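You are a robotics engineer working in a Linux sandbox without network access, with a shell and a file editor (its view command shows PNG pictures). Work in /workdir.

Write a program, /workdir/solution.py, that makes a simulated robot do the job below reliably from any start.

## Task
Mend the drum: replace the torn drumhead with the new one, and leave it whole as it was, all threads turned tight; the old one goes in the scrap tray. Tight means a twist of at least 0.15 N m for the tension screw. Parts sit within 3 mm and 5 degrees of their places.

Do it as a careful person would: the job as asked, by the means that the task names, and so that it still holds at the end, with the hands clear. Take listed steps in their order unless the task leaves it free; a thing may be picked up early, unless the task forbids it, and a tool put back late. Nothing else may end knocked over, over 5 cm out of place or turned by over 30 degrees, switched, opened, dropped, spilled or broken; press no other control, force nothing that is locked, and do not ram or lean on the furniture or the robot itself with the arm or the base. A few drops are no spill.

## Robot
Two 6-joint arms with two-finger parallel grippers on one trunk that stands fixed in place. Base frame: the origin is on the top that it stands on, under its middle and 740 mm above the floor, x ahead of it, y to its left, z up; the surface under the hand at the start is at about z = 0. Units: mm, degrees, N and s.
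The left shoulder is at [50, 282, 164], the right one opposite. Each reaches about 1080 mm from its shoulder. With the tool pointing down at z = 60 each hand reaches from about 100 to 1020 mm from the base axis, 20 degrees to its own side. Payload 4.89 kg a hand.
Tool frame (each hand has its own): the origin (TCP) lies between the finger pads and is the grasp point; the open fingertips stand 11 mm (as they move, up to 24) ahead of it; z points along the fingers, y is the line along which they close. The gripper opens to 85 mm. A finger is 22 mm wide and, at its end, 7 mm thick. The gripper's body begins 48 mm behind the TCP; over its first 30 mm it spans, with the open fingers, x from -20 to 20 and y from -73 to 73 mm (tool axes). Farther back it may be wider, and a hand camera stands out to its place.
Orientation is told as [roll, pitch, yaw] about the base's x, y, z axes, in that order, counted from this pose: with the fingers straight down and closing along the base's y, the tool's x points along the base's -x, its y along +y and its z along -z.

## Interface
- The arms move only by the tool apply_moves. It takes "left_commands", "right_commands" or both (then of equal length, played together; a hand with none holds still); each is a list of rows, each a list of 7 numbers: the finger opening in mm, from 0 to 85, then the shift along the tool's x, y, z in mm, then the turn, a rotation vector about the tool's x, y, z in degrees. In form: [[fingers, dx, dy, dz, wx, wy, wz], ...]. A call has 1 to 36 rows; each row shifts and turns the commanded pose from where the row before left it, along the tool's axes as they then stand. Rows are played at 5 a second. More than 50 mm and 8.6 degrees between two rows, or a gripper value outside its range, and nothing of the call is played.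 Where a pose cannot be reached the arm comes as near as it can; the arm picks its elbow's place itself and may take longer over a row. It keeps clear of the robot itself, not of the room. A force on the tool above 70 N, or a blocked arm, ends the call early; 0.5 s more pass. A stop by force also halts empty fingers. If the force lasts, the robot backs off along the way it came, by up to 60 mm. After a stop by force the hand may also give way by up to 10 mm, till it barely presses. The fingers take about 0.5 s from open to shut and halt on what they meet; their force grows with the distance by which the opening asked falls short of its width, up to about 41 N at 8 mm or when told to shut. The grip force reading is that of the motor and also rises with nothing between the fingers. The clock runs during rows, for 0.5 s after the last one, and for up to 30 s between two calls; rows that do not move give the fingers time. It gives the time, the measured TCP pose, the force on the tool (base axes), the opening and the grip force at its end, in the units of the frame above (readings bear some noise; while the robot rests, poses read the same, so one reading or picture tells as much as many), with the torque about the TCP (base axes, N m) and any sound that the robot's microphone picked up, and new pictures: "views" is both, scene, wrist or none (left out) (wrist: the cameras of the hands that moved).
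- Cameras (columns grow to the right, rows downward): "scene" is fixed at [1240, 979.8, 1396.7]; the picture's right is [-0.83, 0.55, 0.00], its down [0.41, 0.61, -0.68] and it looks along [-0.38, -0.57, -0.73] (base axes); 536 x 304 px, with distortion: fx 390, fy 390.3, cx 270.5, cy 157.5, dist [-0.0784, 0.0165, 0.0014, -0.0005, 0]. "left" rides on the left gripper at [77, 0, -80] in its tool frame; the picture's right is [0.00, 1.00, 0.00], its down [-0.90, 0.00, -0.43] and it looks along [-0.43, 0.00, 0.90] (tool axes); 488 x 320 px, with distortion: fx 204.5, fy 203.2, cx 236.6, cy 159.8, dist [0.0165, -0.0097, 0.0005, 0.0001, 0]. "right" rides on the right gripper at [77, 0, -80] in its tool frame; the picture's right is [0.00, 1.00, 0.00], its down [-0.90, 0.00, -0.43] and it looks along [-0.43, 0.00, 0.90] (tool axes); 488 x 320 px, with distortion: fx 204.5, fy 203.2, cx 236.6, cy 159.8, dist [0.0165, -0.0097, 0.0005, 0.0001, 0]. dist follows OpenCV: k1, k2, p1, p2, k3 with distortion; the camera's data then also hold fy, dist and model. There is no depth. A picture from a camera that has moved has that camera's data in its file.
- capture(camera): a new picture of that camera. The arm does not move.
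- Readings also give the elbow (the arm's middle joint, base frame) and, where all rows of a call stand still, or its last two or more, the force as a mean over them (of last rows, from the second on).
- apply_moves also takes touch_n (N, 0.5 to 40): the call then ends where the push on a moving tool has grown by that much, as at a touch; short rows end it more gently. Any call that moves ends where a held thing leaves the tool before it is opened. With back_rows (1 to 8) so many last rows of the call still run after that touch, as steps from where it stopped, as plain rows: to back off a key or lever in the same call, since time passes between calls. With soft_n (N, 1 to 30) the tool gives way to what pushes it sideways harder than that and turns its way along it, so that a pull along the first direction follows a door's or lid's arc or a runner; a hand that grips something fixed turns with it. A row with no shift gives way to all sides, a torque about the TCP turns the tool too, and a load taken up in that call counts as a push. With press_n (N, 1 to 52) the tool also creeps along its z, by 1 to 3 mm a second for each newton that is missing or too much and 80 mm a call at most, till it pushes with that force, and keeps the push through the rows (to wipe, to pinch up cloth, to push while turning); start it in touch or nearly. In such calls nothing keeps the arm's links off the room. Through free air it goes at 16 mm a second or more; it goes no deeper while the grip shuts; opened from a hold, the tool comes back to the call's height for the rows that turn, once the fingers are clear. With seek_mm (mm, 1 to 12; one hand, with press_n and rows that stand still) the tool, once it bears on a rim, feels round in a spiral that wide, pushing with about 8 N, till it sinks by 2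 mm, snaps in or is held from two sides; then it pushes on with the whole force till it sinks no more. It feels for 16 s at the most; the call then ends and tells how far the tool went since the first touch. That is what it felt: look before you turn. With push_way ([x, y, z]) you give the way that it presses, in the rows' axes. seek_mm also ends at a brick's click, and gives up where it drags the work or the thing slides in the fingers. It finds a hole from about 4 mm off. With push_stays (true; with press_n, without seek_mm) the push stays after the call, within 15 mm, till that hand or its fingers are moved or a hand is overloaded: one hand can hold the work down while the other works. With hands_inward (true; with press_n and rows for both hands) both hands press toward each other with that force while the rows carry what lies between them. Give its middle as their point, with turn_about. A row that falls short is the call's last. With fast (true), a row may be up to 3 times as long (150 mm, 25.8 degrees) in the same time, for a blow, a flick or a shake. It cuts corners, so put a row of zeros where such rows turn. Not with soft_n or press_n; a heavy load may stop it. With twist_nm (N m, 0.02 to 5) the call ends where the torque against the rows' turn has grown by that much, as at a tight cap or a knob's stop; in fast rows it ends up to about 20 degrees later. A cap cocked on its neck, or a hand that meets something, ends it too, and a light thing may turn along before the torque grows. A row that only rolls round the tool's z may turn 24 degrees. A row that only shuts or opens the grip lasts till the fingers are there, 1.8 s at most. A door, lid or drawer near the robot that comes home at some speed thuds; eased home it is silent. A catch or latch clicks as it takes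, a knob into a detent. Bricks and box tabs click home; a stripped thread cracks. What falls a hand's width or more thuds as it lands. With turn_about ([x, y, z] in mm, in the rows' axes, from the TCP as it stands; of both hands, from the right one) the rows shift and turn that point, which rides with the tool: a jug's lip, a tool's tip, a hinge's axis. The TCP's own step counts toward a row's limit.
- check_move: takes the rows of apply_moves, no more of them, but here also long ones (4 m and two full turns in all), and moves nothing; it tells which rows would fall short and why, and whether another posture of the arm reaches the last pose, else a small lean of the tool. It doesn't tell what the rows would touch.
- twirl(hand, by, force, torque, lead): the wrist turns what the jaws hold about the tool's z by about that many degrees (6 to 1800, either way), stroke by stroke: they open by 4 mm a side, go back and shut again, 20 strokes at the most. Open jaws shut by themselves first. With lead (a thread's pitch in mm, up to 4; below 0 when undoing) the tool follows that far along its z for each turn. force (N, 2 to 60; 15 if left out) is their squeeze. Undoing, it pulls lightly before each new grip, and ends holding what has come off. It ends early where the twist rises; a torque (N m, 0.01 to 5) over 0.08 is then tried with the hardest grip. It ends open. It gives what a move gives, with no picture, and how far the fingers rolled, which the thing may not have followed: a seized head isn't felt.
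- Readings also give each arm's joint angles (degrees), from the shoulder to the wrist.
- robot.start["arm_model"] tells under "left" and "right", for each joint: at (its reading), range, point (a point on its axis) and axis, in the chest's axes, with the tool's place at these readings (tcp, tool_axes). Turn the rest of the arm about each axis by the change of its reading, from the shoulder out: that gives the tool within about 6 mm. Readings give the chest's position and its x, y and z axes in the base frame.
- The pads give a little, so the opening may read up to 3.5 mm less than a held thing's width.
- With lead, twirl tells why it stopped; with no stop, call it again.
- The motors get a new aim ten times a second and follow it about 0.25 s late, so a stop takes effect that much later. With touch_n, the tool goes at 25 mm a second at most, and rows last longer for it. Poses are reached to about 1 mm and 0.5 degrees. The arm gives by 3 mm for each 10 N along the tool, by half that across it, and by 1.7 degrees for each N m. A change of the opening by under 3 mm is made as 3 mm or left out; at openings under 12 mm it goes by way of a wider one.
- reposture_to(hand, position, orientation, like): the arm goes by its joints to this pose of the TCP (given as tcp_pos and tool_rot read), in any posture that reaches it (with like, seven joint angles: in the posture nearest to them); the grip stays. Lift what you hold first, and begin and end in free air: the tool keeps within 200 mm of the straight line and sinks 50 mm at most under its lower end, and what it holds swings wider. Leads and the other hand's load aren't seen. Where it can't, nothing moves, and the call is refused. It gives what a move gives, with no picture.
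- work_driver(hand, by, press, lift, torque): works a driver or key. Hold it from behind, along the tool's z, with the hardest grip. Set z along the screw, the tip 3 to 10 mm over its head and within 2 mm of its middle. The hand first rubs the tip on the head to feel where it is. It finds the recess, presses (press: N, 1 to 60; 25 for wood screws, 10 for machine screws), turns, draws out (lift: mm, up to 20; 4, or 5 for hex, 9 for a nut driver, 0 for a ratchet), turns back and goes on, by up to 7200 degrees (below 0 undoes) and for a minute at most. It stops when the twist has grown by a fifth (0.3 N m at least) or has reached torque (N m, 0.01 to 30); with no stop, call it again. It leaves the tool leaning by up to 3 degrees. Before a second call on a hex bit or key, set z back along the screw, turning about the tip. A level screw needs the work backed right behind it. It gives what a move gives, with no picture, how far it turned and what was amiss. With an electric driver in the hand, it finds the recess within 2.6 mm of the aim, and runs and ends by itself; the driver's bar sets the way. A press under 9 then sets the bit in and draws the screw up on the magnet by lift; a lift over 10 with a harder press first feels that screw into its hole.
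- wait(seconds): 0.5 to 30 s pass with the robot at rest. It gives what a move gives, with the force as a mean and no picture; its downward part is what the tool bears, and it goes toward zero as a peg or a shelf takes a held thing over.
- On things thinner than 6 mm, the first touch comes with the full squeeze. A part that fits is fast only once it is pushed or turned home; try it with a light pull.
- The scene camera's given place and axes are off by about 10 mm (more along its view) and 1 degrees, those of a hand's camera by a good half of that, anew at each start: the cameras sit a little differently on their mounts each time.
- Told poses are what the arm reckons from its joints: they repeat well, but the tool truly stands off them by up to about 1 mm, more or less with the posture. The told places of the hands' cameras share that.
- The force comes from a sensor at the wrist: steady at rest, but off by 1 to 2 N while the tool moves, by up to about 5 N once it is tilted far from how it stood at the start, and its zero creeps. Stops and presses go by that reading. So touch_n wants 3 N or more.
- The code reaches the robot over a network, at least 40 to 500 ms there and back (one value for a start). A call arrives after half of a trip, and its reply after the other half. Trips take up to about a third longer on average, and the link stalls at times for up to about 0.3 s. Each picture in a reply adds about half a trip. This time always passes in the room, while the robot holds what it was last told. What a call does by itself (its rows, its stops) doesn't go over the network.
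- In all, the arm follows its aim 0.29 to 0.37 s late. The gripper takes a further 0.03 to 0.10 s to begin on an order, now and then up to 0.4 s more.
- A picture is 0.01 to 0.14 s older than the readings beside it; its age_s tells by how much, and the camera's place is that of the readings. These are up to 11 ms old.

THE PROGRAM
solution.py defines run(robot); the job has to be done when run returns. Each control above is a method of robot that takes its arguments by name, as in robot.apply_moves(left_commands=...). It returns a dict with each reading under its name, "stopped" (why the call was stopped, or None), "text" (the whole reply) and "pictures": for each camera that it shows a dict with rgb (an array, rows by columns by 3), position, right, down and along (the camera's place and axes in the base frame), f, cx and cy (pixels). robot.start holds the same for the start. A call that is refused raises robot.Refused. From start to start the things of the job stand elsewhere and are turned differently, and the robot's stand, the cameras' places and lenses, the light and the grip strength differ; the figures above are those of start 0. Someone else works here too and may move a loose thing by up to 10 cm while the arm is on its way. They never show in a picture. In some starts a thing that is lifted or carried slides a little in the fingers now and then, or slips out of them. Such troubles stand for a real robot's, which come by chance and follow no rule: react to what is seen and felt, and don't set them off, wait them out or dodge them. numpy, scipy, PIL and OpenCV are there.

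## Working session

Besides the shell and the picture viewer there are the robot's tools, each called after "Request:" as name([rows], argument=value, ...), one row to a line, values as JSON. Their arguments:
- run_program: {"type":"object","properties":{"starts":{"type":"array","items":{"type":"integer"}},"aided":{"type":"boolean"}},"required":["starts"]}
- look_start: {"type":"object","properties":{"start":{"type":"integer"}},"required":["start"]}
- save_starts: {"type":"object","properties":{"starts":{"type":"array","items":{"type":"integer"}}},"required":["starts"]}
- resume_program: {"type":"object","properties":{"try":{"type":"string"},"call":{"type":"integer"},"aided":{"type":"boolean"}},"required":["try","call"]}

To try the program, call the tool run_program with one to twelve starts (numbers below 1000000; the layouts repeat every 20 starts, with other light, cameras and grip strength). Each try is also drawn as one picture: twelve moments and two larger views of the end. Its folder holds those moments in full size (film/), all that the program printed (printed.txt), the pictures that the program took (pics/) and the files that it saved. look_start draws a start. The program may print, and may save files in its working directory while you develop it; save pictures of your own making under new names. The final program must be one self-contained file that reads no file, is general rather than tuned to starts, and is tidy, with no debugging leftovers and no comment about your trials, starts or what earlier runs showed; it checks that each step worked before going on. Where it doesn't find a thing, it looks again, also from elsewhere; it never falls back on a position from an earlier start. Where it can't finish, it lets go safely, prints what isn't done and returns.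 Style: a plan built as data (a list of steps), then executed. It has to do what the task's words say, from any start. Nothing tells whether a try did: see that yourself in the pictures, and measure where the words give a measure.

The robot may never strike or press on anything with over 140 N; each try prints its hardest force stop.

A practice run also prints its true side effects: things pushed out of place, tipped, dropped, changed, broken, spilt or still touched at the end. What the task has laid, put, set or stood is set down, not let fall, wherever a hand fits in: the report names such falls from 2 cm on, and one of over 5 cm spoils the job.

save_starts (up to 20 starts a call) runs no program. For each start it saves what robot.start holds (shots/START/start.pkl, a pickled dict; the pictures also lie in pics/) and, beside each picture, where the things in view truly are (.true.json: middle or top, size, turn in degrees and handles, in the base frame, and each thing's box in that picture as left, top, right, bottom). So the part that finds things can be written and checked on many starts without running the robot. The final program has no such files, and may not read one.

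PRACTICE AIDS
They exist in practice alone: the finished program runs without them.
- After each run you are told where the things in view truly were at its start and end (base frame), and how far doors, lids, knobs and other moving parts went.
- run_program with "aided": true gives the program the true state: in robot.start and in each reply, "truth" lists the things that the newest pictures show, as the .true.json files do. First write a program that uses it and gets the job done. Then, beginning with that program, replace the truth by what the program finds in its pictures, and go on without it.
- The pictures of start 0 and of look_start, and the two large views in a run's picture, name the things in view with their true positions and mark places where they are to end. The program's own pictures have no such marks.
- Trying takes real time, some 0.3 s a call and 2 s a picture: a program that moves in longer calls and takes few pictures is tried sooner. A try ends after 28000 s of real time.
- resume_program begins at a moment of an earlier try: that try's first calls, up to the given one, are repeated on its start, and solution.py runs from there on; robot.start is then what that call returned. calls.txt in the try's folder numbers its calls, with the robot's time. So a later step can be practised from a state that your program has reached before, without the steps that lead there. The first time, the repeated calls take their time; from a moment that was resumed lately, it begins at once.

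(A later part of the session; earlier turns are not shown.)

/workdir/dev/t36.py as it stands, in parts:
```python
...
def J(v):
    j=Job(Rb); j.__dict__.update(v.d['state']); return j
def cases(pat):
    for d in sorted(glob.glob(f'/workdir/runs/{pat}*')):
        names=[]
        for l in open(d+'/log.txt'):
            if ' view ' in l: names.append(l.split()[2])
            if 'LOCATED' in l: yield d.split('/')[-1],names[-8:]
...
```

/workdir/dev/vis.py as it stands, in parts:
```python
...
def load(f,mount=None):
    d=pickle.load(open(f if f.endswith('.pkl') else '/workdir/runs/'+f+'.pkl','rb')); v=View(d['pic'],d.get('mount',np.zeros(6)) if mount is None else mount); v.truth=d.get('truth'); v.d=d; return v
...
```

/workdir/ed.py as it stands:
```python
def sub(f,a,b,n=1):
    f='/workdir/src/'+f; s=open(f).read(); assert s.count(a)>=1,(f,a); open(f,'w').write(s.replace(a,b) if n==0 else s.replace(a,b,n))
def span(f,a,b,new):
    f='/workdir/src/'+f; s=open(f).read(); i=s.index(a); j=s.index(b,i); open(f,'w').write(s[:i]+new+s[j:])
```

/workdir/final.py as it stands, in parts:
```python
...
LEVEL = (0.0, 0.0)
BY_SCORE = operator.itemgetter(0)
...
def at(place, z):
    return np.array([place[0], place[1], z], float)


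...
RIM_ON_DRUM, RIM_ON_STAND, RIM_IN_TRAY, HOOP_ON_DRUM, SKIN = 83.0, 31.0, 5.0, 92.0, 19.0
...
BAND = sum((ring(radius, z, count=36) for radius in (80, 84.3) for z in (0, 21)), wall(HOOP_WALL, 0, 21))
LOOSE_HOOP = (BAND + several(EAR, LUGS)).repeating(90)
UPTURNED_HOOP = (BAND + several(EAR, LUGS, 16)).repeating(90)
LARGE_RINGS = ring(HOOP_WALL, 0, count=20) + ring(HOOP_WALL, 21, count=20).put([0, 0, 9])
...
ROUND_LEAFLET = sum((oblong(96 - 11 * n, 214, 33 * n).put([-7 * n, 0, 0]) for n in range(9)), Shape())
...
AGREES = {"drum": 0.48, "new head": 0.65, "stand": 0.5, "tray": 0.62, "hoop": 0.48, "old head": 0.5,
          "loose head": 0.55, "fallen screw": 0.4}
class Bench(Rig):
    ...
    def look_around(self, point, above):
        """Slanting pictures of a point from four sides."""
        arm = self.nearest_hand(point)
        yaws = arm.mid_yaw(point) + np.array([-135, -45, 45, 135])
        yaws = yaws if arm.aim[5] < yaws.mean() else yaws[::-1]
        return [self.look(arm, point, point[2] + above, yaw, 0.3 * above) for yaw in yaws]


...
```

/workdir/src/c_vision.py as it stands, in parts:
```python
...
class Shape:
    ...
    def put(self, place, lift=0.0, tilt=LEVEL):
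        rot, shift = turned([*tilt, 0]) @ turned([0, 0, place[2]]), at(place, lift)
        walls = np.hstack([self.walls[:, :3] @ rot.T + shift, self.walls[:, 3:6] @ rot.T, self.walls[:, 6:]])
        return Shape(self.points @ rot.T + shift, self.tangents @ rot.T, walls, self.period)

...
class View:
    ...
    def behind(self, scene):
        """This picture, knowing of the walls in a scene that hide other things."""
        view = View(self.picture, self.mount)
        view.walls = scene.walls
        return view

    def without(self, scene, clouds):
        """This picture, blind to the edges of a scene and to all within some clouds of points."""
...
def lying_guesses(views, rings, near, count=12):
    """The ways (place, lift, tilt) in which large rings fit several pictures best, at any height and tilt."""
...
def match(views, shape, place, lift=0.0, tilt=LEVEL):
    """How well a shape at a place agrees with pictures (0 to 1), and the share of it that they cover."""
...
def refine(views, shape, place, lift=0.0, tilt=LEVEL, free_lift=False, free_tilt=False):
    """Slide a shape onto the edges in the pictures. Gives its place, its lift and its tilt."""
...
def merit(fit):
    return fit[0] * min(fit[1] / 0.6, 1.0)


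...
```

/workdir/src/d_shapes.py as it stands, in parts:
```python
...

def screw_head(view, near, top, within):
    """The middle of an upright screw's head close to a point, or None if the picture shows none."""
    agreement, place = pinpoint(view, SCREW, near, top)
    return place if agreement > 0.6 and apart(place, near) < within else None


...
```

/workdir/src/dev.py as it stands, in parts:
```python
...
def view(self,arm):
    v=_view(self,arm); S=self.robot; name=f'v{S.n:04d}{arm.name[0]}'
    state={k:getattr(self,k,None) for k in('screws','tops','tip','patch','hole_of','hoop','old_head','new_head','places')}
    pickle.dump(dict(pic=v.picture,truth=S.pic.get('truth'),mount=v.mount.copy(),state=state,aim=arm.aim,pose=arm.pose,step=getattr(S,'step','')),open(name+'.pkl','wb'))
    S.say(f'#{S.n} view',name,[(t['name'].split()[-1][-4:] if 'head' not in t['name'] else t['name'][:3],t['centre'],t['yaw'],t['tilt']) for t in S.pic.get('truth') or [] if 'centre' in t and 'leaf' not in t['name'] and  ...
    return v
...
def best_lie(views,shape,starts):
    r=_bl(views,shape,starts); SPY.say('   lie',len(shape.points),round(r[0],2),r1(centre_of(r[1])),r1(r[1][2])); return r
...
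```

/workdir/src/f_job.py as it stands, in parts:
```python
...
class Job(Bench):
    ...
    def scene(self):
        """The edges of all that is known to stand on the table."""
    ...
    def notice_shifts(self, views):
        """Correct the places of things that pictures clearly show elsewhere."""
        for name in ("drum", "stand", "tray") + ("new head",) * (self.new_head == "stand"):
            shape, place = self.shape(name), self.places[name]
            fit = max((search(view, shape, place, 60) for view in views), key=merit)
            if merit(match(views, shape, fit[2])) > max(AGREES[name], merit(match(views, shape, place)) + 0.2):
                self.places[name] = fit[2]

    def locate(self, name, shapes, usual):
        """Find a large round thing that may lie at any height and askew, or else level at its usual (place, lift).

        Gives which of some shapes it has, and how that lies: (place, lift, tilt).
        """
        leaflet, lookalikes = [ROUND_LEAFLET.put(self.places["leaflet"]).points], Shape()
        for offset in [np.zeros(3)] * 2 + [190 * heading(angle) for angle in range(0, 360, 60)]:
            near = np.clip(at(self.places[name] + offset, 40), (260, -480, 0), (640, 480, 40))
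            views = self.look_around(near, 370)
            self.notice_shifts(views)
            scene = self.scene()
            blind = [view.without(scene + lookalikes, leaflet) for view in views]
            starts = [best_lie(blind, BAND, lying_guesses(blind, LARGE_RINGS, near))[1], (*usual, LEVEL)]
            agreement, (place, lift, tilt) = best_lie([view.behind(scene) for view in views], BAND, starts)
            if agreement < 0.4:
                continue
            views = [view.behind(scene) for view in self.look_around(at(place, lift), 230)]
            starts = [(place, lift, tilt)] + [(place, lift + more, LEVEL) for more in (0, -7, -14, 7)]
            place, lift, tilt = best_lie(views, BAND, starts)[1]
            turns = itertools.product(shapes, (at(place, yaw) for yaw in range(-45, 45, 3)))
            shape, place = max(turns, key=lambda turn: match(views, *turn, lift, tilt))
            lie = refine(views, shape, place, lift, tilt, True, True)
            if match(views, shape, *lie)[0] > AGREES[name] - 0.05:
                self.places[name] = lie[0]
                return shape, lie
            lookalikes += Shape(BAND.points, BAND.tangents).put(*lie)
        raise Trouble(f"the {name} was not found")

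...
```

```bash
cd /workdir; cat src/a_core.py src/b_plan.py src/e_bench.py
```

```text
"""Mend the drum: swap the torn head for the new one and turn the tension screws tight.

Units are mm, degrees, N and N m, in the robot's base frame. A tool pose is the six numbers
(x, y, z, tilt about x, tilt about y, yaw); a thing's place is (x, y, yaw).
"""
import collections
import itertools
import operator

import cv2
import numpy as np
from scipy import ndimage, optimize
from scipy.spatial.transform import Rotation

UP = np.array([0.0, 0.0, 1.0])
TOOL_DOWN = np.diag([-1.0, 1.0, -1.0])
LEVEL = (0.0, 0.0)
BY_SCORE = operator.itemgetter(0)


class Trouble(Exception):
    """A step did not work out."""


# ---------------------------------------------------------------- geometry

def heading(angle):
    a = np.radians(angle)
    return np.stack([np.cos(a), np.sin(a), np.zeros_like(a)], axis=-1)


def bearing(v):
    return np.degrees(np.arctan2(v[1], v[0]))


def wrap(angle, period=360.0):
    return (angle + period / 2) % period - period / 2


def at(place, z):
    return np.array([place[0], place[1], z], float)


def apart(a, b):
    return float(np.hypot(a[0] - b[0], a[1] - b[1]))


def turned(vector):
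    return cv2.Rodrigues(np.radians(np.asarray(vector, float)))[0]


def spot(place, local):
    """Where a point of a thing lies on the table."""
    return at(place, 0) + turned([0, 0, place[2]]) @ local


def pose(point, yaw, tilt=LEVEL):
    return np.array([*point, tilt[0], tilt[1], yaw], float)


def axes(p):
    return turned([p[3], p[4], 0]) @ turned([0, 0, p[5]]) @ TOOL_DOWN


def pose_from(point, rot, near_yaw):
    swing = np.cross(-UP, rot[:, 2])
    sine = np.linalg.norm(swing)
    swing *= np.degrees(np.arctan2(sine, -rot[2, 2])) / max(sine, 1e-9)
    yaw = bearing((turned(-swing) @ rot @ TOOL_DOWN)[:, 0])
    return pose(point, near_yaw + wrap(yaw - near_yaw), swing)


def point_of(p, local):
    """Where a point given in the tool's axes is in the room."""
    return p[:3] + axes(p) @ local


def holding_pose(local, point, yaw, slant=0.0):
    """The pose, slanted about the fingers' closing line, that brings a point in the tool's axes to a point."""
    rot = axes(pose(point, yaw)) @ turned([0, slant, 0])
    return pose_from(point - rot @ local, rot, yaw)


def raised(p, z):
    return np.array([p[0], p[1], z, *p[3:]], float)


ROUND_ABOUT = [np.zeros(3)] + [r * heading(360 * i / n) for r, n in ((2.2, 6), (4.5, 10)) for i in range(n)]


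def between(a, b, step, turn=8.2):
    """Poses that lead from a to b in steps no longer than asked."""
    n = int(np.ceil(max(np.linalg.norm(b[:3] - a[:3]) / step, np.linalg.norm(b[3:] - a[3:]) / turn, 1)))
    return [a + (b - a) * (i + 1) / n for i in range(n)]


# ---------------------------------------------------------------- the robot

class Arm:
    """One arm: its readings and the pose it was last told to take."""

    def __init__(self, rig, name, side):
        self.rig, self.name, self.side = rig, name, side
        self.base = np.array([60.0, -420.0 * side, 164.0])
        self.home = pose([340, 20 - 308 * side, 400], 0)
        self.aim = self.pose
        self.grip = min(85.0, self.opening)
        self.load = None
        self.least_opening = 0.0

    def read(self, key):
        return self.rig.reply[f"{self.name}_{key}"]

    @property
    def pose(self):
        joints = self.read("joint angles")
        rot = Rotation.from_euler("xyz", self.read("tool_rot"), degrees=True).as_matrix() @ TOOL_DOWN
        return pose_from(self.read("tcp_pos"), rot, self.side * (joints[0] - joints[6]))

    @property
    def opening(self):
        return self.read("opening")

    @property
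    def force(self):
        return np.array(self.rig.reply.get(f"{self.name}_mean force", self.read("contact_force")), float)

    @property
    def twist(self):
        return self.read("torque")[2]

    def mid_yaw(self, point):
        """The yaw at which the last joint stands in the middle of its range."""
        reach = max(apart(point, self.base), 135.0)
        return bearing(np.asarray(point)[:3] - self.base) - self.side * np.degrees(np.arcsin(134 / reach))

    def fit(self, p, period=360.0):
        """The same pose, with the yaw that suits the last joint best."""
        mid = self.mid_yaw(p[:3] - 242 * axes(p)[:, 2])
        return np.array([*p[:5], mid + wrap(p[5] - mid, period)])

    def rows(self, poses, grip):
        rows, last = [], self.aim
        for p in poses:
            frame = axes(last)
            turn = Rotation.from_matrix(frame.T @ axes(p)).as_rotvec(degrees=True)
            rows.append([float(v) for v in (grip, *(frame.T @ (p[:3] - last[:3])), *np.round(turn, 6))])
            last = p
        return rows

    def go(self, *targets, grip=None, step=45.0, **options):
        poses = []
        for target in targets:
            poses += between(poses[-1] if poses else self.aim, np.asarray(target, float), step)
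        return self.rig.play({self: poses}, {self: grip}, **options)

    def shift(self, vector, **options):
        return self.go(self.aim + [*vector, 0, 0, 0], **options)

    def roll(self, yaw, **options):
        target = np.array([*self.aim[:5], yaw])
        return self.rig.play({self: between(self.aim, target, 45.0, 23.5)}, **options)

    def fingers(self, grip, rows=2):
        return self.rig.play({self: [self.aim] * rows}, {self: grip})

    def grasp(self, what, narrowest, widest):
        """Shut the fingers on a thing of known width. From then on every move checks that it is still there."""
        self.fingers(0)
        if not narrowest < self.opening < widest:
            raise Trouble(f"the {what} is not between the fingers")
        self.least_opening = narrowest

    @property
    def holds(self):
        return self.least_opening > 0

    def rest(self):
        """Stand still for a moment and give the mean force."""
        self.rig.play({self: [self.aim] * 3})
        return self.force

    def trust_readings(self, share=0.5):
        self.aim = self.aim + share * (self.pose - self.aim)

    def settle(self, target, within=0.6):
        """Take out what is left between the measured pose and a target."""
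        for _ in range(3):
            miss = target - self.pose
            if np.abs(miss[:3]).max() < within and np.abs(miss[3:]).max() < 0.6 * within:
                break
            self.go(self.aim + 0.8 * miss)
        self.aim = np.array(target, float)


class Rig:
    """Both arms, and the calls that move them."""

    def __init__(self, robot):
        self.robot, self.reply = robot, robot.start
        self.left, self.right = Arm(self, "left", -1), Arm(self, "right", 1)
        self.arms = (self.left, self.right)

    def other(self, arm):
        return self.left if arm is self.right else self.right

    def together(self, targets, step=45.0, **options):
        count = max(len(between(arm.aim, p, step)) for arm, p in targets.items())
        return self.play({arm: np.linspace(arm.aim, p, count + 1)[1:] for arm, p in targets.items()}, **options)

    def play(self, paths, grips=None, **options):
        """Take each arm through its poses, one a row. False if the move was cut short."""
        length = max(len(poses) for poses in paths.values())
        paths = {arm: list(poses) + [poses[-1]] * (length - len(poses)) for arm, poses in paths.items()}
        for arm, grip in (grips or {}).items():
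            if grip is not None:
                arm.grip, arm.least_opening, arm.load = grip, 0.0, None
        for start in range(0, length, 36):
            part = {arm: poses[start:start + 36] for arm, poses in paths.items()}
            rows = {f"{arm.name}_commands": arm.rows(poses, arm.grip) for arm, poses in part.items()}
            self.reply = self.robot.apply_moves(**rows, **options)
            cut = self.reply["stopped"] or any(word in self.reply["text"] for word in ("out of reach", "measured one"))
            for arm, poses in part.items():
                arm.aim = arm.pose if cut else poses[-1]
                if arm.holds and arm.opening < arm.least_opening:
                    arm.least_opening, arm.load = 0.0, None
                    raise Trouble(f"what the {arm.name} hand held has left its fingers")
            if cut:
                return False
        return True


# ---------------------------------------------------------------- keeping the arms clear

LEAFLET_PLATES = (((96, 0, 0), (-54, 0, 265), 210), ((-88, 0, 0), (-25, 0, 212), 128), ((96, 0, 0), (-96, 0, 0), 210))
HEAD_RADIUS = 85.0
PAD_HALF = 11.0
FINGERTIP = 23.3
CLASP_OPENING = 22.0
CARRY_HEIGHT, APPROACH_HEIGHT = 135.0, 178.0
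UPPER_ARM, LOWER_ARM, HAND, BUT_FINGERS = slice(0, 37), slice(37, -18), slice(-18, None), slice(0, -3)


def limbs(arm, p, opening=85.0):
    """The arm at a pose as a row of balls (x, y, z, radius), or None where it does not reach."""
    rot = axes(p)
    tcp, along = p[:3], rot[:, 2]
    wrist = tcp - 242 * along
    if apart(wrist, arm.base) < 200 or abs(p[5] - arm.mid_yaw(wrist)) > 168:
        return None
    ahead = heading(arm.mid_yaw(wrist))
    inward = arm.side * np.cross(UP, ahead)
    link = arm.side * np.cross(along, inward)
    link /= np.linalg.norm(link)
    span = wrist - 100 * link - 134 * inward - arm.base
    reach = np.linalg.norm(span)
    if not 150 < reach < 805:
        return None
    rise = np.arctan2(span[2], span @ ahead) + np.arccos((425**2 + reach**2 - 392**2) / (850 * reach))
    upper = np.cos(rise) * ahead + np.sin(rise) * UP
    base, elbow, hand = arm.base, arm.base + 425 * upper, arm.base + span
    parts = [
        (base + 98 * inward, base + 158 * inward, 62, 3),
        (base + 166 * inward, base + 166 * inward + 300 * upper, 40, 13),
        (base + 138 * inward, base + 138 * inward + 400 * upper, 53, 21),
        (elbow + 27 * inward, elbow + 147 * inward, 55, 4),
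        (elbow + 7 * inward, hand + 7 * inward, 40, 14),
        (hand - 13 * inward, hand + 127 * inward, 42, 6),
        (wrist - 110 * link, wrist + 10 * link, 42, 6),
        (wrist - 20 * along, tcp - 90 * along, 45, 8),
        (tcp + rot @ [45, 0, -85], tcp + rot @ [77, 0, -85], 25, 3),
        (tcp + rot @ [0, -45, -55], tcp + rot @ [0, 45, -55], 22, 4),
        (tcp + rot @ [0, -opening / 2, 5], tcp + rot @ [0, opening / 2, 5], 14, 3),
    ]
    body = np.vstack([np.linspace([*a, radius], [*b, radius], count) for a, b, radius, count in parts])
    return body if room_between(body[UPPER_ARM], body[HAND]) > 10 else None


def off_leaflet(points, leaflet):
    """How far points are from the leaflet's board, its prop and its base."""
    local = (points - at(leaflet, 0)) @ turned([0, 0, leaflet[2]])
    gaps = []
    for foot, top, half_width in LEAFLET_PLATES:
        d, slope = local - foot, np.subtract(top, foot)
        nearest = np.clip(d @ slope / (slope @ slope), 0, 1)[:, None] * slope
        nearest[:, 1] = np.clip(d[:, 1], -half_width, half_width)
        gaps.append(np.linalg.norm(d - nearest, axis=1))
    return np.min(gaps, axis=0)


def room_by_leaflet(body, places):
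    return float((off_leaflet(body[:, :3], places["leaflet"]) - body[:, 3]).min())


def room_around(body, places):
    """The least gap between an arm and the leaflet, the drum or the top of the lower things."""
    if body is None:
        return -100.0
    sideways = np.linalg.norm(body[:, :2] - places["drum"][:2], axis=1) - 104
    off_drum = np.hypot(np.maximum(sideways, 0), np.maximum(body[:, 2] - 100, 0)) - body[:, 3]
    aloft = body[:, 2] - body[:, 3]
    return min(room_by_leaflet(body, places), off_drum[BUT_FINGERS].min(), aloft[LOWER_ARM].min() - 75)


def room_between(a, b):
    if a is None or b is None:
        return -100.0
    return float((np.linalg.norm(a[:, None, :3] - b[:, :3], axis=2) - a[:, 3:] - b[:, 3]).min())


def room_for_hand(p, opening, edges):
    """The least gap between a hand and the things that stand on the table, given by points of their top edges."""
    local = (np.concatenate([edges * [1, 1, share] for share in np.linspace(0.2, 1, 9)]) - p[:3]) @ axes(p)
    behind = FINGERTIP - local[:, 2]
    half_x = np.interp(behind, (35, 60, 85), (PAD_HALF, 20, 40))
    half_y = np.interp(behind, (15, 35, 43, 90), (opening / 2 + 7, opening / 2 + 15, opening / 2 + 32, 70))
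    fingers = np.max([np.abs(local[:, 0]) - half_x, np.abs(local[:, 1]) - half_y, -behind], axis=0)
    camera = np.linalg.norm(local - [70, 0, -85], axis=1) - 32
    return float(np.minimum(fingers, camera).min(initial=100.0))


def clasp_pose(arm, middle, rim_z, line, slant, gap=0.0):
    """The pose in which the side of a hand's fingers meets a drumhead's rim.

    The left hand stands in the direction `line` from the head's middle and the right one opposite.
    A slant is (roll about that line, lean away from the head, the tool's yaw from that line).
    """
    roll, lean, twist = slant
    out = -arm.side * heading(line)
    rot = turned(roll * heading(line)) @ turned(lean * np.cross(UP, out)) @ axes(pose([0, 0, 0], line + twist))
    height = rim_z + (1.0 if lean > 0 else 8.0 if lean < 0 else 4.5)
    overlap = (4.0 if lean > 0 else 6.5 if lean < 0 else 3.0) + 18 * abs(np.sin(np.radians(roll)))
    touch = at(middle, height) + (np.sqrt(HEAD_RADIUS**2 - PAD_HALF**2) + gap) * out
    point = touch - rot @ [-np.sign(out @ rot[:, 0]) * PAD_HALF, 0, FINGERTIP - overlap]
    return pose_from(point, rot, line + twist)


def plan_clasp(arms, places, source, target, slants, squarely=None):
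    """Choose how two hands carry a drumhead between two points (x, y, height of its rim).

    Gives the line through the hands at the source and at the target, and each hand's slant. With
    `squarely`, the line at the target lies at that angle or at a right angle to it.
    """
    lines = np.arange(0.0, 241.0, 7.5) + (squarely or 0) % 7.5
    shares = np.linspace(0, 1, 4)
    stations = [(at(source, APPROACH_HEIGHT), 8.0), (source, 8.0),
                *((at(source + share * (target - source), CARRY_HEIGHT), 0.0) for share in shares),
                (target, 5.0), (at(target, APPROACH_HEIGHT), 8.0)]
    room = np.full((len(stations), len(lines), len(slants), len(slants)), -100.0)
    for (i, (point, gap)), (j, angle) in itertools.product(enumerate(stations), enumerate(lines)):
        bodies = [[limbs(arm, clasp_pose(arm, point, point[2], angle, slant, gap), CLASP_OPENING) for slant in slants]
                  for arm in arms]
        left, right = ([room_around(body, places) for body in row] for row in bodies)
        for a, b in np.argwhere(np.minimum.outer(left, right) > -5):
            room[i, j, a, b] = min(left[a], right[b], room_between(bodies[0][a], bodies[1][b]) - 5, 20.0)
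    effort = np.abs(np.array(slants)[:, :2]) @ [0.12, 0.1]
    effort = np.add.outer(effort, effort)
    options = []
    for first, last in itertools.product(range(len(lines)), repeat=2):
        if squarely is None or abs(wrap(lines[last] - squarely, 90)) < 1:
            along = np.round(first + np.r_[0, 0, shares, 1, 1] * (last - first)).astype(int)
            least = room[range(len(stations)), along].min(axis=0)
            a, b = np.unravel_index(np.argmax(least - effort), least.shape)
            merit = least[a, b] - effort[a, b] - 0.1 * abs(last - first) - 3 * (lines[first] > 150)
            options.append((merit, least[a, b], lines[first], lines[last], slants[a], slants[b]))
    _, least, first, last, *chosen = max(options)
    if least < -3:
        raise Trouble("the hands have no room to carry the drumhead")
    return first, last, dict(zip(arms, chosen))


# ---------------------------------------------------------------- getting about and looking

TRAVEL_HEIGHT, LOAD_HEIGHT = 230.0, 138.0
CAMERA_OUT, CAMERA_UP = 77.0, 80.0
GUARD = 5.0
LOAD_MARGIN = 35.0
AGREES = {"drum": 0.48, "new head": 0.65, "stand": 0.5, "tray": 0.62, "hoop": 0.48, "old head": 0.5,
          "loose head": 0.55, "fallen screw": 0.4}


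class Bench(Rig):
    """The robot together with what it has seen of the table."""

    def __init__(self, robot):
        super().__init__(robot)
        self.places = {}
        self.mounts = {arm: np.zeros(6) for arm in self.arms}

    def room(self, arm, p, load=None, other_at=None):
        """The least gap that an arm at a pose and its load (points in the tool's axes) leave to anything."""
        other = self.other(arm)
        body, beside = limbs(arm, p), limbs(other, other.home if other_at is None else other_at)
        gaps = [room_around(body, self.places), room_between(body, beside)]
        if load is not None and body is not None:
            carried = np.c_[p[:3] + load @ axes(p).T, np.full(len(load), LOAD_MARGIN)]
            gaps += [off_leaflet(carried[:, :3], self.places["leaflet"]).min() - 15,
                     room_between(carried, beside), room_between(carried, body[UPPER_ARM])]
        return min(gaps)

    def aloft(self, arm, p, load=None):
        """The pose at travelling height over a pose; a load is kept low. Room for the arm goes before either."""
        heights = TRAVEL_HEIGHT - np.array([0, 15, 30])
        if load is not None:
            heights = LOAD_HEIGHT - (load @ axes(p)[2]).min() + np.array([0, 20, 40, 65])
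        choices = [raised(p, max(p[2], height)) for height in heights]
        return max(choices, key=lambda choice: min(self.room(arm, choice, load), 12.0))

    def upright_room(self, arm, point, z):
        p = pose(at(point, z), arm.mid_yaw(point))
        return min(self.room(arm, p), self.room(arm, self.aloft(arm, p)))

    def nearest_hand(self, point):
        def ease(arm):
            return min(self.upright_room(arm, point, TRAVEL_HEIGHT), 20.0) - 0.01 * apart(point, arm.base)

        return max(self.arms, key=ease)

    def way(self, arm, start, end, load=None, other_at=None):
        """The corners of a clear way from above one pose to above another, or None."""
        def room(*corners):
            poses = [p for a, b in zip(corners, corners[1:]) for p in between(a, b, 45.0, 20.0)]
            return min(self.room(arm, p, load, other_at) for p in poses)

        start, end = self.aloft(arm, start, load), self.aloft(arm, end, load)
        enough = min(15.0, room(start, start), room(end, end)) - 2
        middle = (start + end) / 2
        back = np.r_[heading(bearing(arm.base - middle[:3])), 0, 0, 0]
        detours = ((80, 0), (0, -80), (60, 80), (80, -80), (150, 80), (150, 180))
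        ways = [[start, end]] + [[start, raised(middle + pull * back, middle[2] + rise), end] for rise, pull in detours]
        rooms = []
        for corners in ways:
            rooms.append(room(*corners))
            if rooms[-1] >= enough:
                break
        return ways[np.argmax(rooms)] if max(rooms) >= 0 else None

    def travel(self, arm, target, grip=None):
        """Take a hand up and across until it stands over a target, clear of all that is on the table."""
        way = self.way(arm, arm.aim, target, arm.load, self.other(arm).aim)
        if way is None:
            raise Trouble(f"the {arm.name} arm has no clear way")
        if grip is not None and arm.aim[2] < way[0][2] - 1:
            arm.go(way[0])
        if not arm.go(*way, grip=grip):
            raise Trouble(f"the {arm.name} arm was stopped on its way")
        arm.trust_readings()

    def stow(self, arm):
        if np.abs(arm.aim - arm.home).max() > 20:
            self.travel(arm, arm.home)

    def approach(self, arm, target, grip=None):
        """Travel to a target and come down to it, stopping at any touch."""
        self.travel(arm, target, grip)
        if not arm.go(target, touch_n=GUARD):
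            raise Trouble(f"the {arm.name} hand met something on its way down")
        arm.settle(target)

    def view(self, arm):
        return View(self.robot.capture(camera=arm.name)["pictures"][arm.name], self.mounts[arm])

    def look(self, arm, point, height, yaw=None, aside=0.0):
        """A picture from about that height with a point amid what the fingers leave free, or that far aside."""
        self.stow(self.other(arm))
        yaw = arm.aim[5] if yaw is None else yaw
        ahead = CAMERA_OUT - (height + CAMERA_UP - point[2]) * np.tan(np.radians(10))
        back = bearing(arm.base - point)
        shifts = [np.zeros(3)] + [far * heading(back + angle) for far in (30, 70, 130) for angle in (0, 180, 90, -90)]
        for shift, turn in itertools.product(shifts, (0, 45, -45, 90, -90, 135, -135, 180)):
            viewpoint = arm.fit(pose(at(point, height) + turned([0, 0, yaw + turn]) @ [ahead, aside, 0] + shift, yaw + turn))
            if self.room(arm, viewpoint, arm.load) > 12 and self.way(arm, arm.aim, viewpoint, arm.load):
                self.travel(arm, viewpoint)
                return self.view(arm)
        raise Trouble(f"the {arm.name} hand cannot get a view")

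    def find(self, arm, name, shape, yaw=None):
        """Measure where a thing is, looking from higher up and from other sides if need be. Gives the picture."""
        top = shape.points[:, 2].max()
        span = np.linalg.norm(shape.points[:, :2], axis=1).max()
        yaw = arm.aim[5] if yaw is None else yaw
        misses = 0
        for _ in range(7):
            known = self.places[name]
            height = max(TRAVEL_HEIGHT, top + 2.4 * span - CAMERA_UP) + 120 * (misses % 2)
            view = self.look(arm, at(known, top), height, yaw + 70 * (misses // 2))
            fit = search(view, shape, known, 150)
            if merit(fit) < AGREES[name]:
                misses += 1
                continue
            self.places[name], misses = fit[2], 0
            if apart(fit[2], known) < 20 and view.picture["position"][2] < height + CAMERA_UP + 20:
                return view
        raise Trouble(f"the {name} was not found")

    def look_around(self, point, above):
        """Slanting pictures of a point from four sides."""
        arm = self.nearest_hand(point)
        yaws = arm.mid_yaw(point) + np.array([-135, -45, 45, 135])
        yaws = yaws if arm.aim[5] < yaws.mean() else yaws[::-1]
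        return [self.look(arm, point, point[2] + above, yaw, 0.3 * above) for yaw in yaws]
```

```bash
cd /workdir; cat src/dev.py; cat dev/t36.py; cat v/exp_hoop.py; cat v/exp_drop.py; cat mk.sh; cat ed.py; cat lg.py
```

```text
# ---- development hooks
import pickle, time, traceback
TRUTH={}
class Spy:
    def __init__(s,robot):
        s.r=robot; s.start=robot.start; s.Refused=robot.Refused; s.n=0; s.last=robot.start; s.note(robot.start); s.log=open('log.txt','w'); s.k=0
    def note(s,r):
        new={}
        for t in r.get('truth') or []:
            if 'centre' in t: new.setdefault(t['name'],[]).append(t)
        TRUTH.update(new)
    def say(s,*a): print(*a,file=s.log,flush=True)
    def apply_moves(s,**k):
        L=s.last=s.r.apply_moves(**k); s.n+=1
        ex=[l.replace('the force on the tool changed by as much as was asked','TOUCH').split('; the commanded')[0][:200] for l in L['text'].split('\n') if not l.startswith(('left_','right_','chest','time')) and 'joints allow' not in l and 'so far' not in l]
        for h in('left','right'):
            if h+'_commands' in k:
                s.say(f"#{s.n} t={L['time_s']} {h[0]}",L[h+'_tcp_pos'],L[h+'_tool_rot'],'F',L.get(h+'_mean force',L[h+'_contact_force']),'T',L[h+'_torque'],'o',L[h+'_opening'],L[h+'_grasp_force'],{a:b for a,b in k.items() if 'commands' not in a} or '',*[('!! ' if 'TOUCH' not in e and 'torque grew' not in e else '')+e for e in ex])
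        return L
    def capture(s,camera):
        r=s.r.capture(camera=camera); s.n+=1; s.note(r); s.pic=r
        return r
def r1(a): return np.round(np.asarray(a,float),1).tolist()
_view=Bench.view
def view(self,arm):
    v=_view(self,arm); S=self.robot; name=f'v{S.n:04d}{arm.name[0]}'
    state={k:getattr(self,k,None) for k in('screws','tops','tip','patch','hole_of','hoop','old_head','new_head','places')}
    pickle.dump(dict(pic=v.picture,truth=S.pic.get('truth'),mount=v.mount.copy(),state=state,aim=arm.aim,pose=arm.pose,step=getattr(S,'step','')),open(name+'.pkl','wb'))
    S.say(f'#{S.n} view',name,[(t['name'].split()[-1][-4:] if 'head' not in t['name'] else t['name'][:3],t['centre'],t['yaw'],t['tilt']) for t in S.pic.get('truth') or [] if 'centre' in t and 'leaf' not in t['name'] and t['name']!='drumhead stand'])
    return v
Bench.view=view
_search=search
def search(view,shape,near,reach,lift=0.0):
    f=_search(view,shape,near,reach,lift)
    if reach in(8,10,150): SPY.say('   fit',reach,round(f[0],2),round(f[1],2),r1(f[2]),'was',r1(near))
    return f
_pin=pinpoint
def pinpoint(view,shape,near,lift=0.0):
    f=_pin(view,shape,near,lift); SPY.say('   pin',len(shape.points),round(f[0],2),r1(f[1][:2]),'off',r1(f[1][:2]-near[:2])); return f
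_cal=calibrate
def calibrate(views,marks,starts):
    r=_cal(views,marks,starts); SPY.say('   calibrated',round(r,2),r1(views[0].mount),len(starts)); return r
_pc=plan_clasp
def plan_clasp(*a,**k):
    r=_pc(*a,**k); SPY.say('   clasp',r[0],r[1],list(r[2].values())); return r
_cp=Job.choose_pick
def cp(self,k,head,way,up):
    arm,p=_cp(self,k,head,way,up); SPY.say('   PICK',r1(head),round(way),up,arm.name,tuple(p),'room',round(self.picking_room(arm,head,way,p,self.top_edges(head[2]-5)),1)); return arm,p
Job.choose_pick=cp
_is=Job.inspect_screw
def ins(self,views,brass):
    r=_is(self,views,brass); SPY.say('   INSPECT',r1(brass),'->',round(r[0],2),*([r1(r[1]),round(r[2]),r[3]] if len(r)>1 else []),'TRUE',fallen(SPY.pic.get('truth'))); return r
Job.inspect_screw=ins
def fallen(truth): return [(t['centre'],t['yaw'],t['tilt']) for t in truth or [] if 'screw' in t['name'] and 'stand' not in t['name'] and 'centre' in t and t['tilt']>12]
_ftip=Job.find_tip
def ftip(self,*a):
    t=_ftip(self,*a); SPY.say('   TIP',None if t is None else (r1(t),round(lean_of(t)))); return t
Job.find_tip=ftip
_attempt=attempt
def attempt(job,name,action,*a):
    S=job.robot; S.step=name; S.say('== STEP',name,'call',S.n,{k:r1(v) for k,v in job.places.items()} if 'reach' in name else '')
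    pickle.dump(dict(n=S.n,state={k:(getattr(v,'name',v) if k=='holder' else v) for k,v in job.__dict__.items() if k not in('robot','reply','left','right','arms','mounts','failed_picks','hold')},mounts=[job.mounts[x] for x in job.arms]),open('state_'+name.replace(' ','_')+'.pkl','wb'))
    def act(job,*a):
        try: action(job,*a)
        except Exception as e: S.say('!! TROUBLE',repr(e)); raise
    return _attempt(job,name,act,*a)
_run=run
def run(robot):
    global SPY
    SPY=Spy(robot); t0=time.process_time()
    try: _run(SPY)
    except Exception: traceback.print_exc(); SPY.say('!! CRASH',traceback.format_exc())
    print('time',SPY.last['time_s'],'calls',SPY.n,'cpu',round(time.process_time()-t0))
_locate=Job.locate
def centre_of(lie): return at(lie[0],lie[1])+turned([*lie[2],0])@[0,0,10.5]
def true_hoop(): return [(t['centre'],t['yaw'],t['tilt']) for t in TRUTH.get('drum hoop',[])]
def locate(self,name,shapes,scene):
    sh,lie=_locate(self,name,shapes,scene); SPY.say('   LOCATED',name,'upturned' if sh is UPTURNED_HOOP else '',r1(centre_of(lie)),'yaw',round(lie[0][2]),'tilt',r1(lie[2]),round(np.hypot(*lie[2])),'TRUE',true_hoop()); return sh,lie
Job.locate=locate
_bl=best_lie
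def best_lie(views,shape,starts):
    r=_bl(views,shape,starts); SPY.say('   lie',len(shape.points),round(r[0],2),r1(centre_of(r[1])),r1(r[1][2])); return r
_lh=Job.lift_hoop
def lh(self,arm,hold,*st):
    SPY.say('   HOLD',arm.name,tuple(hold),'pose',r1(self.hoop_pose(arm,hold,*st)),'patch',r1(self.patch),'aside',r1(self.clearing_shift(st))); return _lh(self,arm,hold,*st)
Job.lift_hoop=lh
from vis import *
def J(v):
    j=Job(Rb); j.__dict__.update(v.d['state']); return j
def cases(pat):
    for d in sorted(glob.glob(f'/workdir/runs/{pat}*')):
        names=[]
        for l in open(d+'/log.txt'):
            if ' view ' in l: names.append(l.split()[2])
            if 'LOCATED' in l: yield d.split('/')[-1],names[-8:]
def one(a):
    run,ns=a; V=[load(f'{run}/{n}') for n in ns]; j=J(V[0]); t0=time.time(); it=iter([V[:4],V[4:]]); j.look_around=lambda *a:next(it)
    import vis; log=[]
    def bl(*a): r=best_lie(*a); log.append(r[0]); return r
    vis.best_lie=bl
    try: sh,lie=j.locate('hoop',(LOOSE_HOOP,UPTURNED_HOOP),(j.places['drum'],HOOP_ON_DRUM))
    except StopIteration: return run,ns[0],'FAIL',np.round(log,2)
    finally: vis.best_lie=best_lie
    T=[(x['centre'],x['tilt']) for v in V for x in v.truth if x['name']=='drum hoop'][:1]
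    B=[v.behind(j.scene()) for v in V[4:]]
    return run,ns[0],np.round(log,2),'UP' if sh is UPTURNED_HOOP else '',np.round([match(B,s,*lie)[0] for s in(LOOSE_HOOP,UPTURNED_HOOP)],2),(at(lie[0],lie[1])+turned([*lie[2],0])@[0,0,10.5]-T[0][0]).round(),round(np.hypot(*lie[2])),T[0][1],j.clearing_shift(lie).round(),round(time.time()-t0)
if __name__=='__main__':
    with ProcessPoolExecutor(2) as ex:
        for r in ex.map(one,list(cases(sys.argv[1]))): print(*r)

def drop_hoop(job,n):
    P=job.places; S=job.robot
    rng=np.random.default_rng(int(abs(P['drum'][0]*1000))%100000+7*n)
    job.lay_hoop_aside()
    arm,hold,_,P['hoop']=job.way_back()
    job.measure(arm,'drum'); job.measure(arm,'hoop'); job.patch=P['hoop']
    job.lift_hoop(arm,hold,job.patch,0.0)
    over=job.hoop_pose(arm,hold,P['drum'],HOOP_ON_DRUM); under=job.hoop_pose(arm,hold,job.patch,0.0)
    outbound=rng.random()<.5
    if outbound: job.travel(arm,over); way=job.way(arm,arm.aim,under,arm.load)
    else: way=job.way(arm,arm.aim,over,arm.load); arm.go(way[0])
    poses=[p for a,b in zip(way,way[1:]) for p in between(a,b,45.0)]
    far=rng.uniform(10,170) if rng.random()<.75 else rng.uniform(0,apart(job.patch,P['drum']))
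    mid=arm.load.mean(0); i=int(np.argmin([abs(apart(point_of(p,mid),P['drum'])-far) for p in poses]))
    rows=arm.rows(poses[:i+3],0)
    for r in rows[i:]: r[0]=14.0
    job.reply=S.apply_moves(**{arm.name+'_commands':rows})
    arm.grip,arm.least_opening,arm.load=14.0,0.0,None
    S.say('!! dropped','out' if outbound else 'back',round(apart(point_of(poses[i],mid),P['drum'])),r1(point_of(poses[i],mid)))
    job.recover()
def again(job): job.lay_hoop_aside()
PLAN=PLAN[:7]
ATTEMPTS=2
for n in range(5): PLAN+=[(f'drop {n}',drop_hoop,n),(f'recover {n}',again)]

def drop_one(job,k,kind):
    P=job.places; S=job.robot
    rng=np.random.default_rng(int(abs(P['drum'][0]*1000))%100000+7*kind+k)
    j=job.hole_of[k]; straight=hanging_tip(0)
    arm=max(job.arms,key=lambda a:min(job.upright_room(a,job.lug(k),SCREW_GRIP),job.upright_room(a,job.hole(j),PARKED_TOP),30.0))
    job.measure_stand(arm,j)
    job.holder,job.screws[k],job.tip=arm,'astray',None
    job.approach(arm,job.hole_pose(arm,j,PARKED_TOP-SCREW_LENGTH,straight),SCREW_OPENING)
    job.grip_screw(arm); arm.shift([0,0,45],step=10)
    if kind==0: p=at(job.hole(j),rng.uniform(150,230))+rng.uniform(6,25)*heading(rng.uniform(0,360))
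    elif kind==1: p=at(job.hole(j)+rng.uniform(.2,.6)*(at(P['drum'],0)-job.hole(j)),230)
    else: p=at(P['drum'],230)+rng.uniform(0,70)*heading(rng.uniform(0,360))
    arm.go(raised(arm.aim,p[2])); arm.go(arm.fit(pose(p,arm.aim[5])) if kind else pose(p,arm.aim[5]))
    arm.fingers(40,4); S.say('!! dropped',k,kind,r1(p))
def again(job,k): job.take_out_screw(k)
PLAN=PLAN[:4]
for n,(k,kind) in enumerate(((0,0),(2,2),(0,1))): PLAN+=[(f'drop {n}',drop_one,k,kind),(f'recover {n}',again,k)]
#!/bin/sh
cd /workdir; cat src/[a-z]_*.py > final.py; cat final.py "$@" > solution.py; python -c "import solution"
def sub(f,a,b,n=1):
    f='/workdir/src/'+f; s=open(f).read(); assert s.count(a)>=1,(f,a); open(f,'w').write(s.replace(a,b) if n==0 else s.replace(a,b,n))
def span(f,a,b,new):
    f='/workdir/src/'+f; s=open(f).read(); i=s.index(a); j=s.index(b,i); open(f,'w').write(s[:i]+new+s[j:])
import sys,re,glob
"""lg.py RUN 'step text' [from to] [-v only views/fits]"""
L=open(glob.glob(f'runs/{sys.argv[1]}/log.txt')[0]).read().split('\n')
a=[x for x in sys.argv[2:] if not x.startswith('--')]
if a and a[0]:
    i=[k for k,l in enumerate(L) if l.startswith('== STEP') and a[0] in l][0]; j=([k for k,l in enumerate(L) if l.startswith('== STEP') and k>i]+[len(L)])[0]; L=L[i:j]
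if '--v' in sys.argv: L=[l for l in L if ' t=' not in l or '!!' in l]
if '--m' in sys.argv: L=[l for l in L if ' view ' not in l]
for l in L[int(a[1]) if len(a)>1 else 0:int(a[2]) if len(a)>2 else None]:
    l=re.sub(r"[\[\],'(){}]",'',l); l=re.sub(r'(\d)\.0\b',r'\1',l); l=l.replace('the torque grew by the amount asked','TWIST').replace('stopped in row','row').replace(' hand:','')
    l=re.sub(r' T (\S+) (\S+) ',' T ',l) if '--t' not in sys.argv else l
    print(l[:int(230 if ' view ' in l else 170)])
```

```bash
cd /workdir; cat > /tmp/e.py <<'EOF'
from ed import *
span('f_job.py','            scene = self.scene()\n            blind','            views = [view.behind(scene) for view in self.look_around(at(place, lift), 230)]','''            scene = self.scene()
            views = [view.behind(scene) for view in views]
            place, lift, tilt = refine(views, shapes[0], *usual)
            if len(lookalikes.points) or merit(match(views, shapes[0], place, lift)) < 0.48:
                blind = [view.without(scene + lookalikes, leaflet) for view in views]
                agreement, (place, lift, tilt) = best_lie(blind, BAND, lying_guesses(blind, LARGE_RINGS, near))
                if agreement < 0.4:
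                    continue
''')
EOF
PYTHONPATH=. python /tmp/e.py; ./mk.sh src/dev.py v/exp_hoop.py; cd dev; OMP_NUM_THREADS=1 timeout 550 python t36.py 034
```

```text
034_start120 v0260l [0.78]  [0.63 0.42] [ 0. -1. -0.] 1 0 [0. 0. 0.] 5
034_start120 v0308r [0.59 0.64]  [0.51 0.33] [0. 1. 1.] 4 3 [-14.  27.   0.] 13
034_start120 v0352l FAIL [0.63 0.55]
034_start120 v0399l [0.75 0.72]  [0.63 0.36] [ 1. -2. -0.] 16 16 [-13.  15.   0.] 13
034_start120 v0447l [0.76]  [0.61 0.39] [ 0. -2.  0.] 1 0 [0. 0. 0.] 5
034_start122 v0274l [0.69 0.71]  [0.66 0.41] [0. 1. 3.] 0 0 [0. 0. 0.] 13
034_start122 v0306l [0.67 0.72]  [0.66 0.42] [-1.  1.  3.] 0 0 [0. 0. 0.] 13
034_start122 v0337r [0.79 0.71]  [0.53 0.33] [ 1. -2.  1.] 50 51 [-3. 11.  0.] 13
034_start122 v0385r [0.72 0.69]  [0.55 0.33] [ 1. -1.  1.] 41 42 [0. 0. 0.] 13
034_start122 v0444l [0.72 0.71]  [0.52 0.33] [ 1. -2. -1.] 45 46 [-6. 12.  0.] 13
034_start126 v0260r [0.6  0.62]  [0.5  0.31] [ 1. -1.  1.] 24 25 [-17.  25.   0.] 13
034_start129 v0272r [0.63 0.71]  [0.62 0.37] [-2. -2. -2.] 3 3 [0. 0. 0.] 13
034_start129 v0317r [0.77 0.7 ]  [0.56 0.32] [-2. -1. -2.] 45 46 [ -2. -12.   0.] 12
034_start129 v0362r [0.7 0.7]  [0.61 0.4 ] [-2. -2. -3.] 3 3 [ 6. -4.  0.] 14
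034_start129 v0438l [0.81]  [0.68 0.44] [ 1. -2. -1.] 1 0 [0. 0. 0.] 5
034_start129 v0487r [0.7  0.69]  [0.59 0.35] [-2. -2. -2.] 18 18 [ -4. -28.   0.] 13
```

```bash
cd /workdir; grep -nE 'LOCATED|  lie|dropped|HOLD' runs/034_start120/log.txt | cut -c1-200 | head -30; cd dev; cat > t37.py <<'EOF'
from t36 import *
for run,ns in cases('034_start120'):
    if ns[0]!='v0352l': continue
    V=[load(f'{run}/{n}') for n in ns]; j=J(V[0]); j.notice_shifts(V[:4]); scene=j.scene()
    leaflet=[ROUND_LEAFLET.put(j.places["leaflet"]).points]
    views=[v.behind(scene) for v in V[:4]]
    print([(x['centre'],x['tilt'],x['yaw']) for v in V for x in v.truth if x['name']=='drum hoop'][:1], j.places['drum'])
    u=refine(views,LOOSE_HOOP,j.places['drum'],HOOP_ON_DRUM); print(u,match(views,LOOSE_HOOP,*u))
    near=np.clip(at(j.places['hoop'],40),(260,-480,0),(640,480,40))
    blind=[v.without(scene,leaflet) for v in V[:4]]
    a,lie=best_lie(blind,BAND,lying_guesses(blind,LARGE_RINGS,near)); print(a,lie)
    views=[v.behind(scene) for v in V[4:]]
    place,lift,tilt=lie
    for st in [(place, lift, tilt)] + [(place, lift + more, LEVEL) for more in (0, -7, -14, 7)]:
        a,l=best_lie(views,BAND,[st]); 
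        turns = itertools.product((LOOSE_HOOP,UPTURNED_HOOP), (at(l[0], yaw) for yaw in range(-45, 45, 3)))
        shape, pl = max(turns, key=lambda turn: match(views, *turn, l[1], l[2]))
        l2=refine(views, shape, pl, l[1], l[2], True, True)
        print(round(a,2),np.round(np.r_[l[0],l[1],l[2]],1),shape is LOOSE_HOOP,match(views,shape,*l2),np.round(np.r_[l2[0],l2[1],l2[2]],1))
EOF
python t37.py
```

```text
270:   HOLD left (45, -90, 0) pose [658.7, -72.8, 127.5, 0.0, -0.0, -88.9] patch [230.0, 270.0, -89.1]
290:   HOLD left (315, -90, 0) pose [289.1, 212.8, 35.5, 0.0, -0.0, -134.8] patch [230.8, 270.5, 0.2]
299:!! dropped out 42 [547.7, -43.9, 151.6]
311:   lie 256 0.53 [565.1, -75.9, 105.6] [-3.9, -22.0]
321:   lie 384 0.66 [578.1, -77.3, 101.8] [0.4, 0.9]
322:   lie 384 0.64 [578.0, -77.1, 87.6] [0.9, 0.3]
323:   LOCATED hoop  [578.1, -77.3, 101.8] yaw 46 tilt [0.4, 0.9] 1 TRUE [([578.0, -76.0, 102.0], 1.0, 0)]
327:   HOLD left (115, 90, 0) pose [500.9, -51.1, 128.2, 0.4, 0.9, -108.8] patch [230.0, 270.0, 136.2]
350:   HOLD left (315, -90, 0) pose [230.5, 187.8, 35.5, 0.0, -0.0, -179.3] patch [229.4, 269.8, -44.3]
358:!! dropped back 122 [489.5, 12.1, 183.0]
371:   lie 256 0.63 [493.5, 82.3, 16.7] [10.2, 0.9]
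381:   lie 384 0.54 [492.4, 85.6, 16.1] [-3.2, 1.4]
382:   lie 384 0.45 [491.9, 86.7, 8.8] [1.0, -1.2]
383:   LOCATED hoop  [492.4, 85.6, 16.1] yaw 20 tilt [-3.2, 1.4] 3 TRUE [([492.0, 85.0, 15.0], 65.0, 3)]
386:   HOLD left (135, 90, 0) pose [418.5, 121.3, 40.9, -3.2, 1.4, -114.7] patch [230.0, 270.0, 110.3]
407:   HOLD left (315, 90, 0) pose [303.3, 234.9, 35.5, 0.0, -0.0, 65.3] patch [228.9, 269.2, 20.3]
415:!! dropped out 336 [338.6, 164.5, 288.1]
427:   lie 256 0.64 [386.8, 145.9, 50.9] [-2.9, -5.9]
436:   lie 384 0.57 [388.2, 146.6, 45.9] [-1.0, -10.4]
437:   lie 384 0.45 [388.5, 146.5, 39.4] [2.7, -5.5]
438:   LOCATED hoop  [388.2, 146.6, 45.9] yaw 88 tilt [-1.0, -10.4] 10 TRUE [([388.0, 146.0, 45.0], 132.0, 10)]
441:   HOLD left (315, 90, -22) pose [449.2, 196.2, 79.9, 15.0, 4.8, 134.0] patch [230.0, 270.0, 42.6]
465:   HOLD left (45, 90, 0) pose [312.4, 267.3, 35.5, 0.0, -0.0, 89.2] patch [230.5, 268.4, -45.8]
474:!! dropped out 89 [513.3, -12.4, 150.0]
486:   lie 256 0.77 [560.6, -60.8, 99.9] [-3.3, -8.3]
496:   lie 384 0.65 [563.1, -59.2, 104.9] [-12.3, -9.3]
497:   lie 384 0.53 [564.7, -60.2, 94.5] [-5.6, -3.0]
498:   LOCATED hoop  [563.1, -59.2, 104.9] yaw 46 tilt [-12.3, -9.3] 15 TRUE [([562.0, -57.0, 105.0], 90.0, 16)]
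502:   HOLD left (315, 90, -22) pose [640.3, -60.2, 142.2, 9.8, -8.7, 92.6] patch [230.0, 270.0, 45.8]
526:   HOLD left (45, 90, 0) pose [236.1, 189.2, 35.5, 0.0, -0.0, 2.8] patch [232.0, 271.1, -132.2]
[([388.0, 146.0, 45.0], 10, 132.0)] [575.29 -74.09 -43.98]
(array([576.8 , -68.02, -43.83]), np.float64(92.0), array([0., 0.])) (0.313542157243964, 0.7095588235294118)
0.6348453171808403 (array([387.85, 147.4 ,   0.  ]), np.float64(46.685996958597066), array([-4.55, -9.08]))
0.54 [388.4 147.8   0.   38.8   6.1  -2.5] False (0.4083001734599297, 1.0) [388.1 148.3  -1.9  36.4   7.1  -0.5]
0.54 [388.4 147.8   0.   38.9   6.2  -2.4] False (0.406710992654903, 1.0) [387.9 148.1  -1.8  36.    7.   -0.4]
0.54 [388.3 147.7   0.   38.7   6.   -2.6] False (0.4075624809716562, 1.0) [388.  148.2  -1.8  35.9   7.   -0.4]
0.55 [388.6 147.9   0.   37.8   6.7  -3.6] False (0.40533556000645365, 1.0) [387.9 148.2  -1.7  36.2   7.2  -0.3]
0.5 [388.6 146.1   0.   48.3  -1.4  -2.3] True (0.5620576638036295, 1.0) [389.9 146.3  -2.3  35.8  -1.1  -9.7]
```

```bash
cd /workdir; cat > /tmp/e.py <<'EOF'
from ed import *
span('f_job.py','            starts = [(place, lift, tilt)] + [(place','            lookalikes += Shape','''            starts = itertools.product([place], lift + np.array([0, -7, -14, 7]), (tilt, LEVEL))
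            agreement, shape, lie = max((which_lies(views, shapes, start) for start in starts), key=BY_SCORE)
            if agreement > AGREES[name] - 0.05:
                self.places[name] = lie[0]
                return shape, lie
''')
sub('d_shapes.py','def screw_head(','''def which_lies(views, shapes, start):
    """Which of some large round shapes lies near a start (place, lift, tilt): (agreement, shape, its lie)."""
    place, lift, tilt = refine(views, BAND, *start, True, True)
    turns = itertools.product(shapes, (at(place, yaw) for yaw in range(-45, 45, 3)))
    shape, place = max(turns, key=lambda turn: match(views, *turn, lift, tilt))
    lie = refine(views, shape, place, lift, tilt, True, True)
    return match(views, shape, *lie)[0], shape, lie


def screw_head(''')
EOF
PYTHONPATH=. python /tmp/e.py; ./mk.sh src/dev.py v/exp_hoop.py; cd dev; OMP_NUM_THREADS=1 timeout 550 python t36.py 034
```

```text
034_start120 v0260l []  [0.63 0.42] [ 0. -1. -0.] 1 0 [0. 0. 0.] 7
034_start120 v0308r [0.59]  [0.51 0.33] [0. 1. 1.] 4 3 [-14.  27.   0.] 13
034_start120 v0352l [0.63]  [0.56 0.35] [0. 0. 1.] 10 10 [0. 0. 0.] 12
034_start120 v0399l [0.75]  [0.63 0.36] [ 1. -2. -0.] 16 16 [-13.  15.   0.] 12
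034_start120 v0447l []  [0.61 0.39] [ 0. -2. -0.] 1 0 [0. 0. 0.] 8
034_start122 v0274l [0.69]  [0.66 0.41] [0. 1. 3.] 0 0 [0. 0. 0.] 13
034_start122 v0306l [0.67]  [0.66 0.42] [-1.  1.  3.] 0 0 [0. 0. 0.] 13
034_start122 v0337r [0.79]  [0.53 0.33] [ 1. -2.  1.] 50 51 [-3. 11.  0.] 13
034_start122 v0385r [0.72]  [0.55 0.33] [ 1. -1.  1.] 41 42 [0. 0. 0.] 13
034_start122 v0444l [0.72]  [0.53 0.34] [ 1. -2. -1.] 45 46 [-6. 12.  0.] 13
034_start126 v0260r [0.6]  [0.5  0.31] [ 1. -1.  1.] 24 25 [-17.  25.   0.] 13
034_start129 v0272r [0.63]  [0.62 0.37] [-2. -2. -2.] 3 3 [0. 0. 0.] 13
034_start129 v0317r [0.77]  [0.56 0.32] [-2. -1. -2.] 45 46 [ -2. -12.   0.] 12
034_start129 v0362r [0.7]  [0.61 0.4 ] [-2. -2. -3.] 3 3 [ 6. -4.  0.] 13
034_start129 v0438l []  [0.68 0.43] [ 1. -2. -0.] 1 0 [0. 0. 0.] 7
034_start129 v0487r [0.7]  [0.59 0.35] [-2. -2. -2.] 18 18 [ -4. -28.   0.] 13
```

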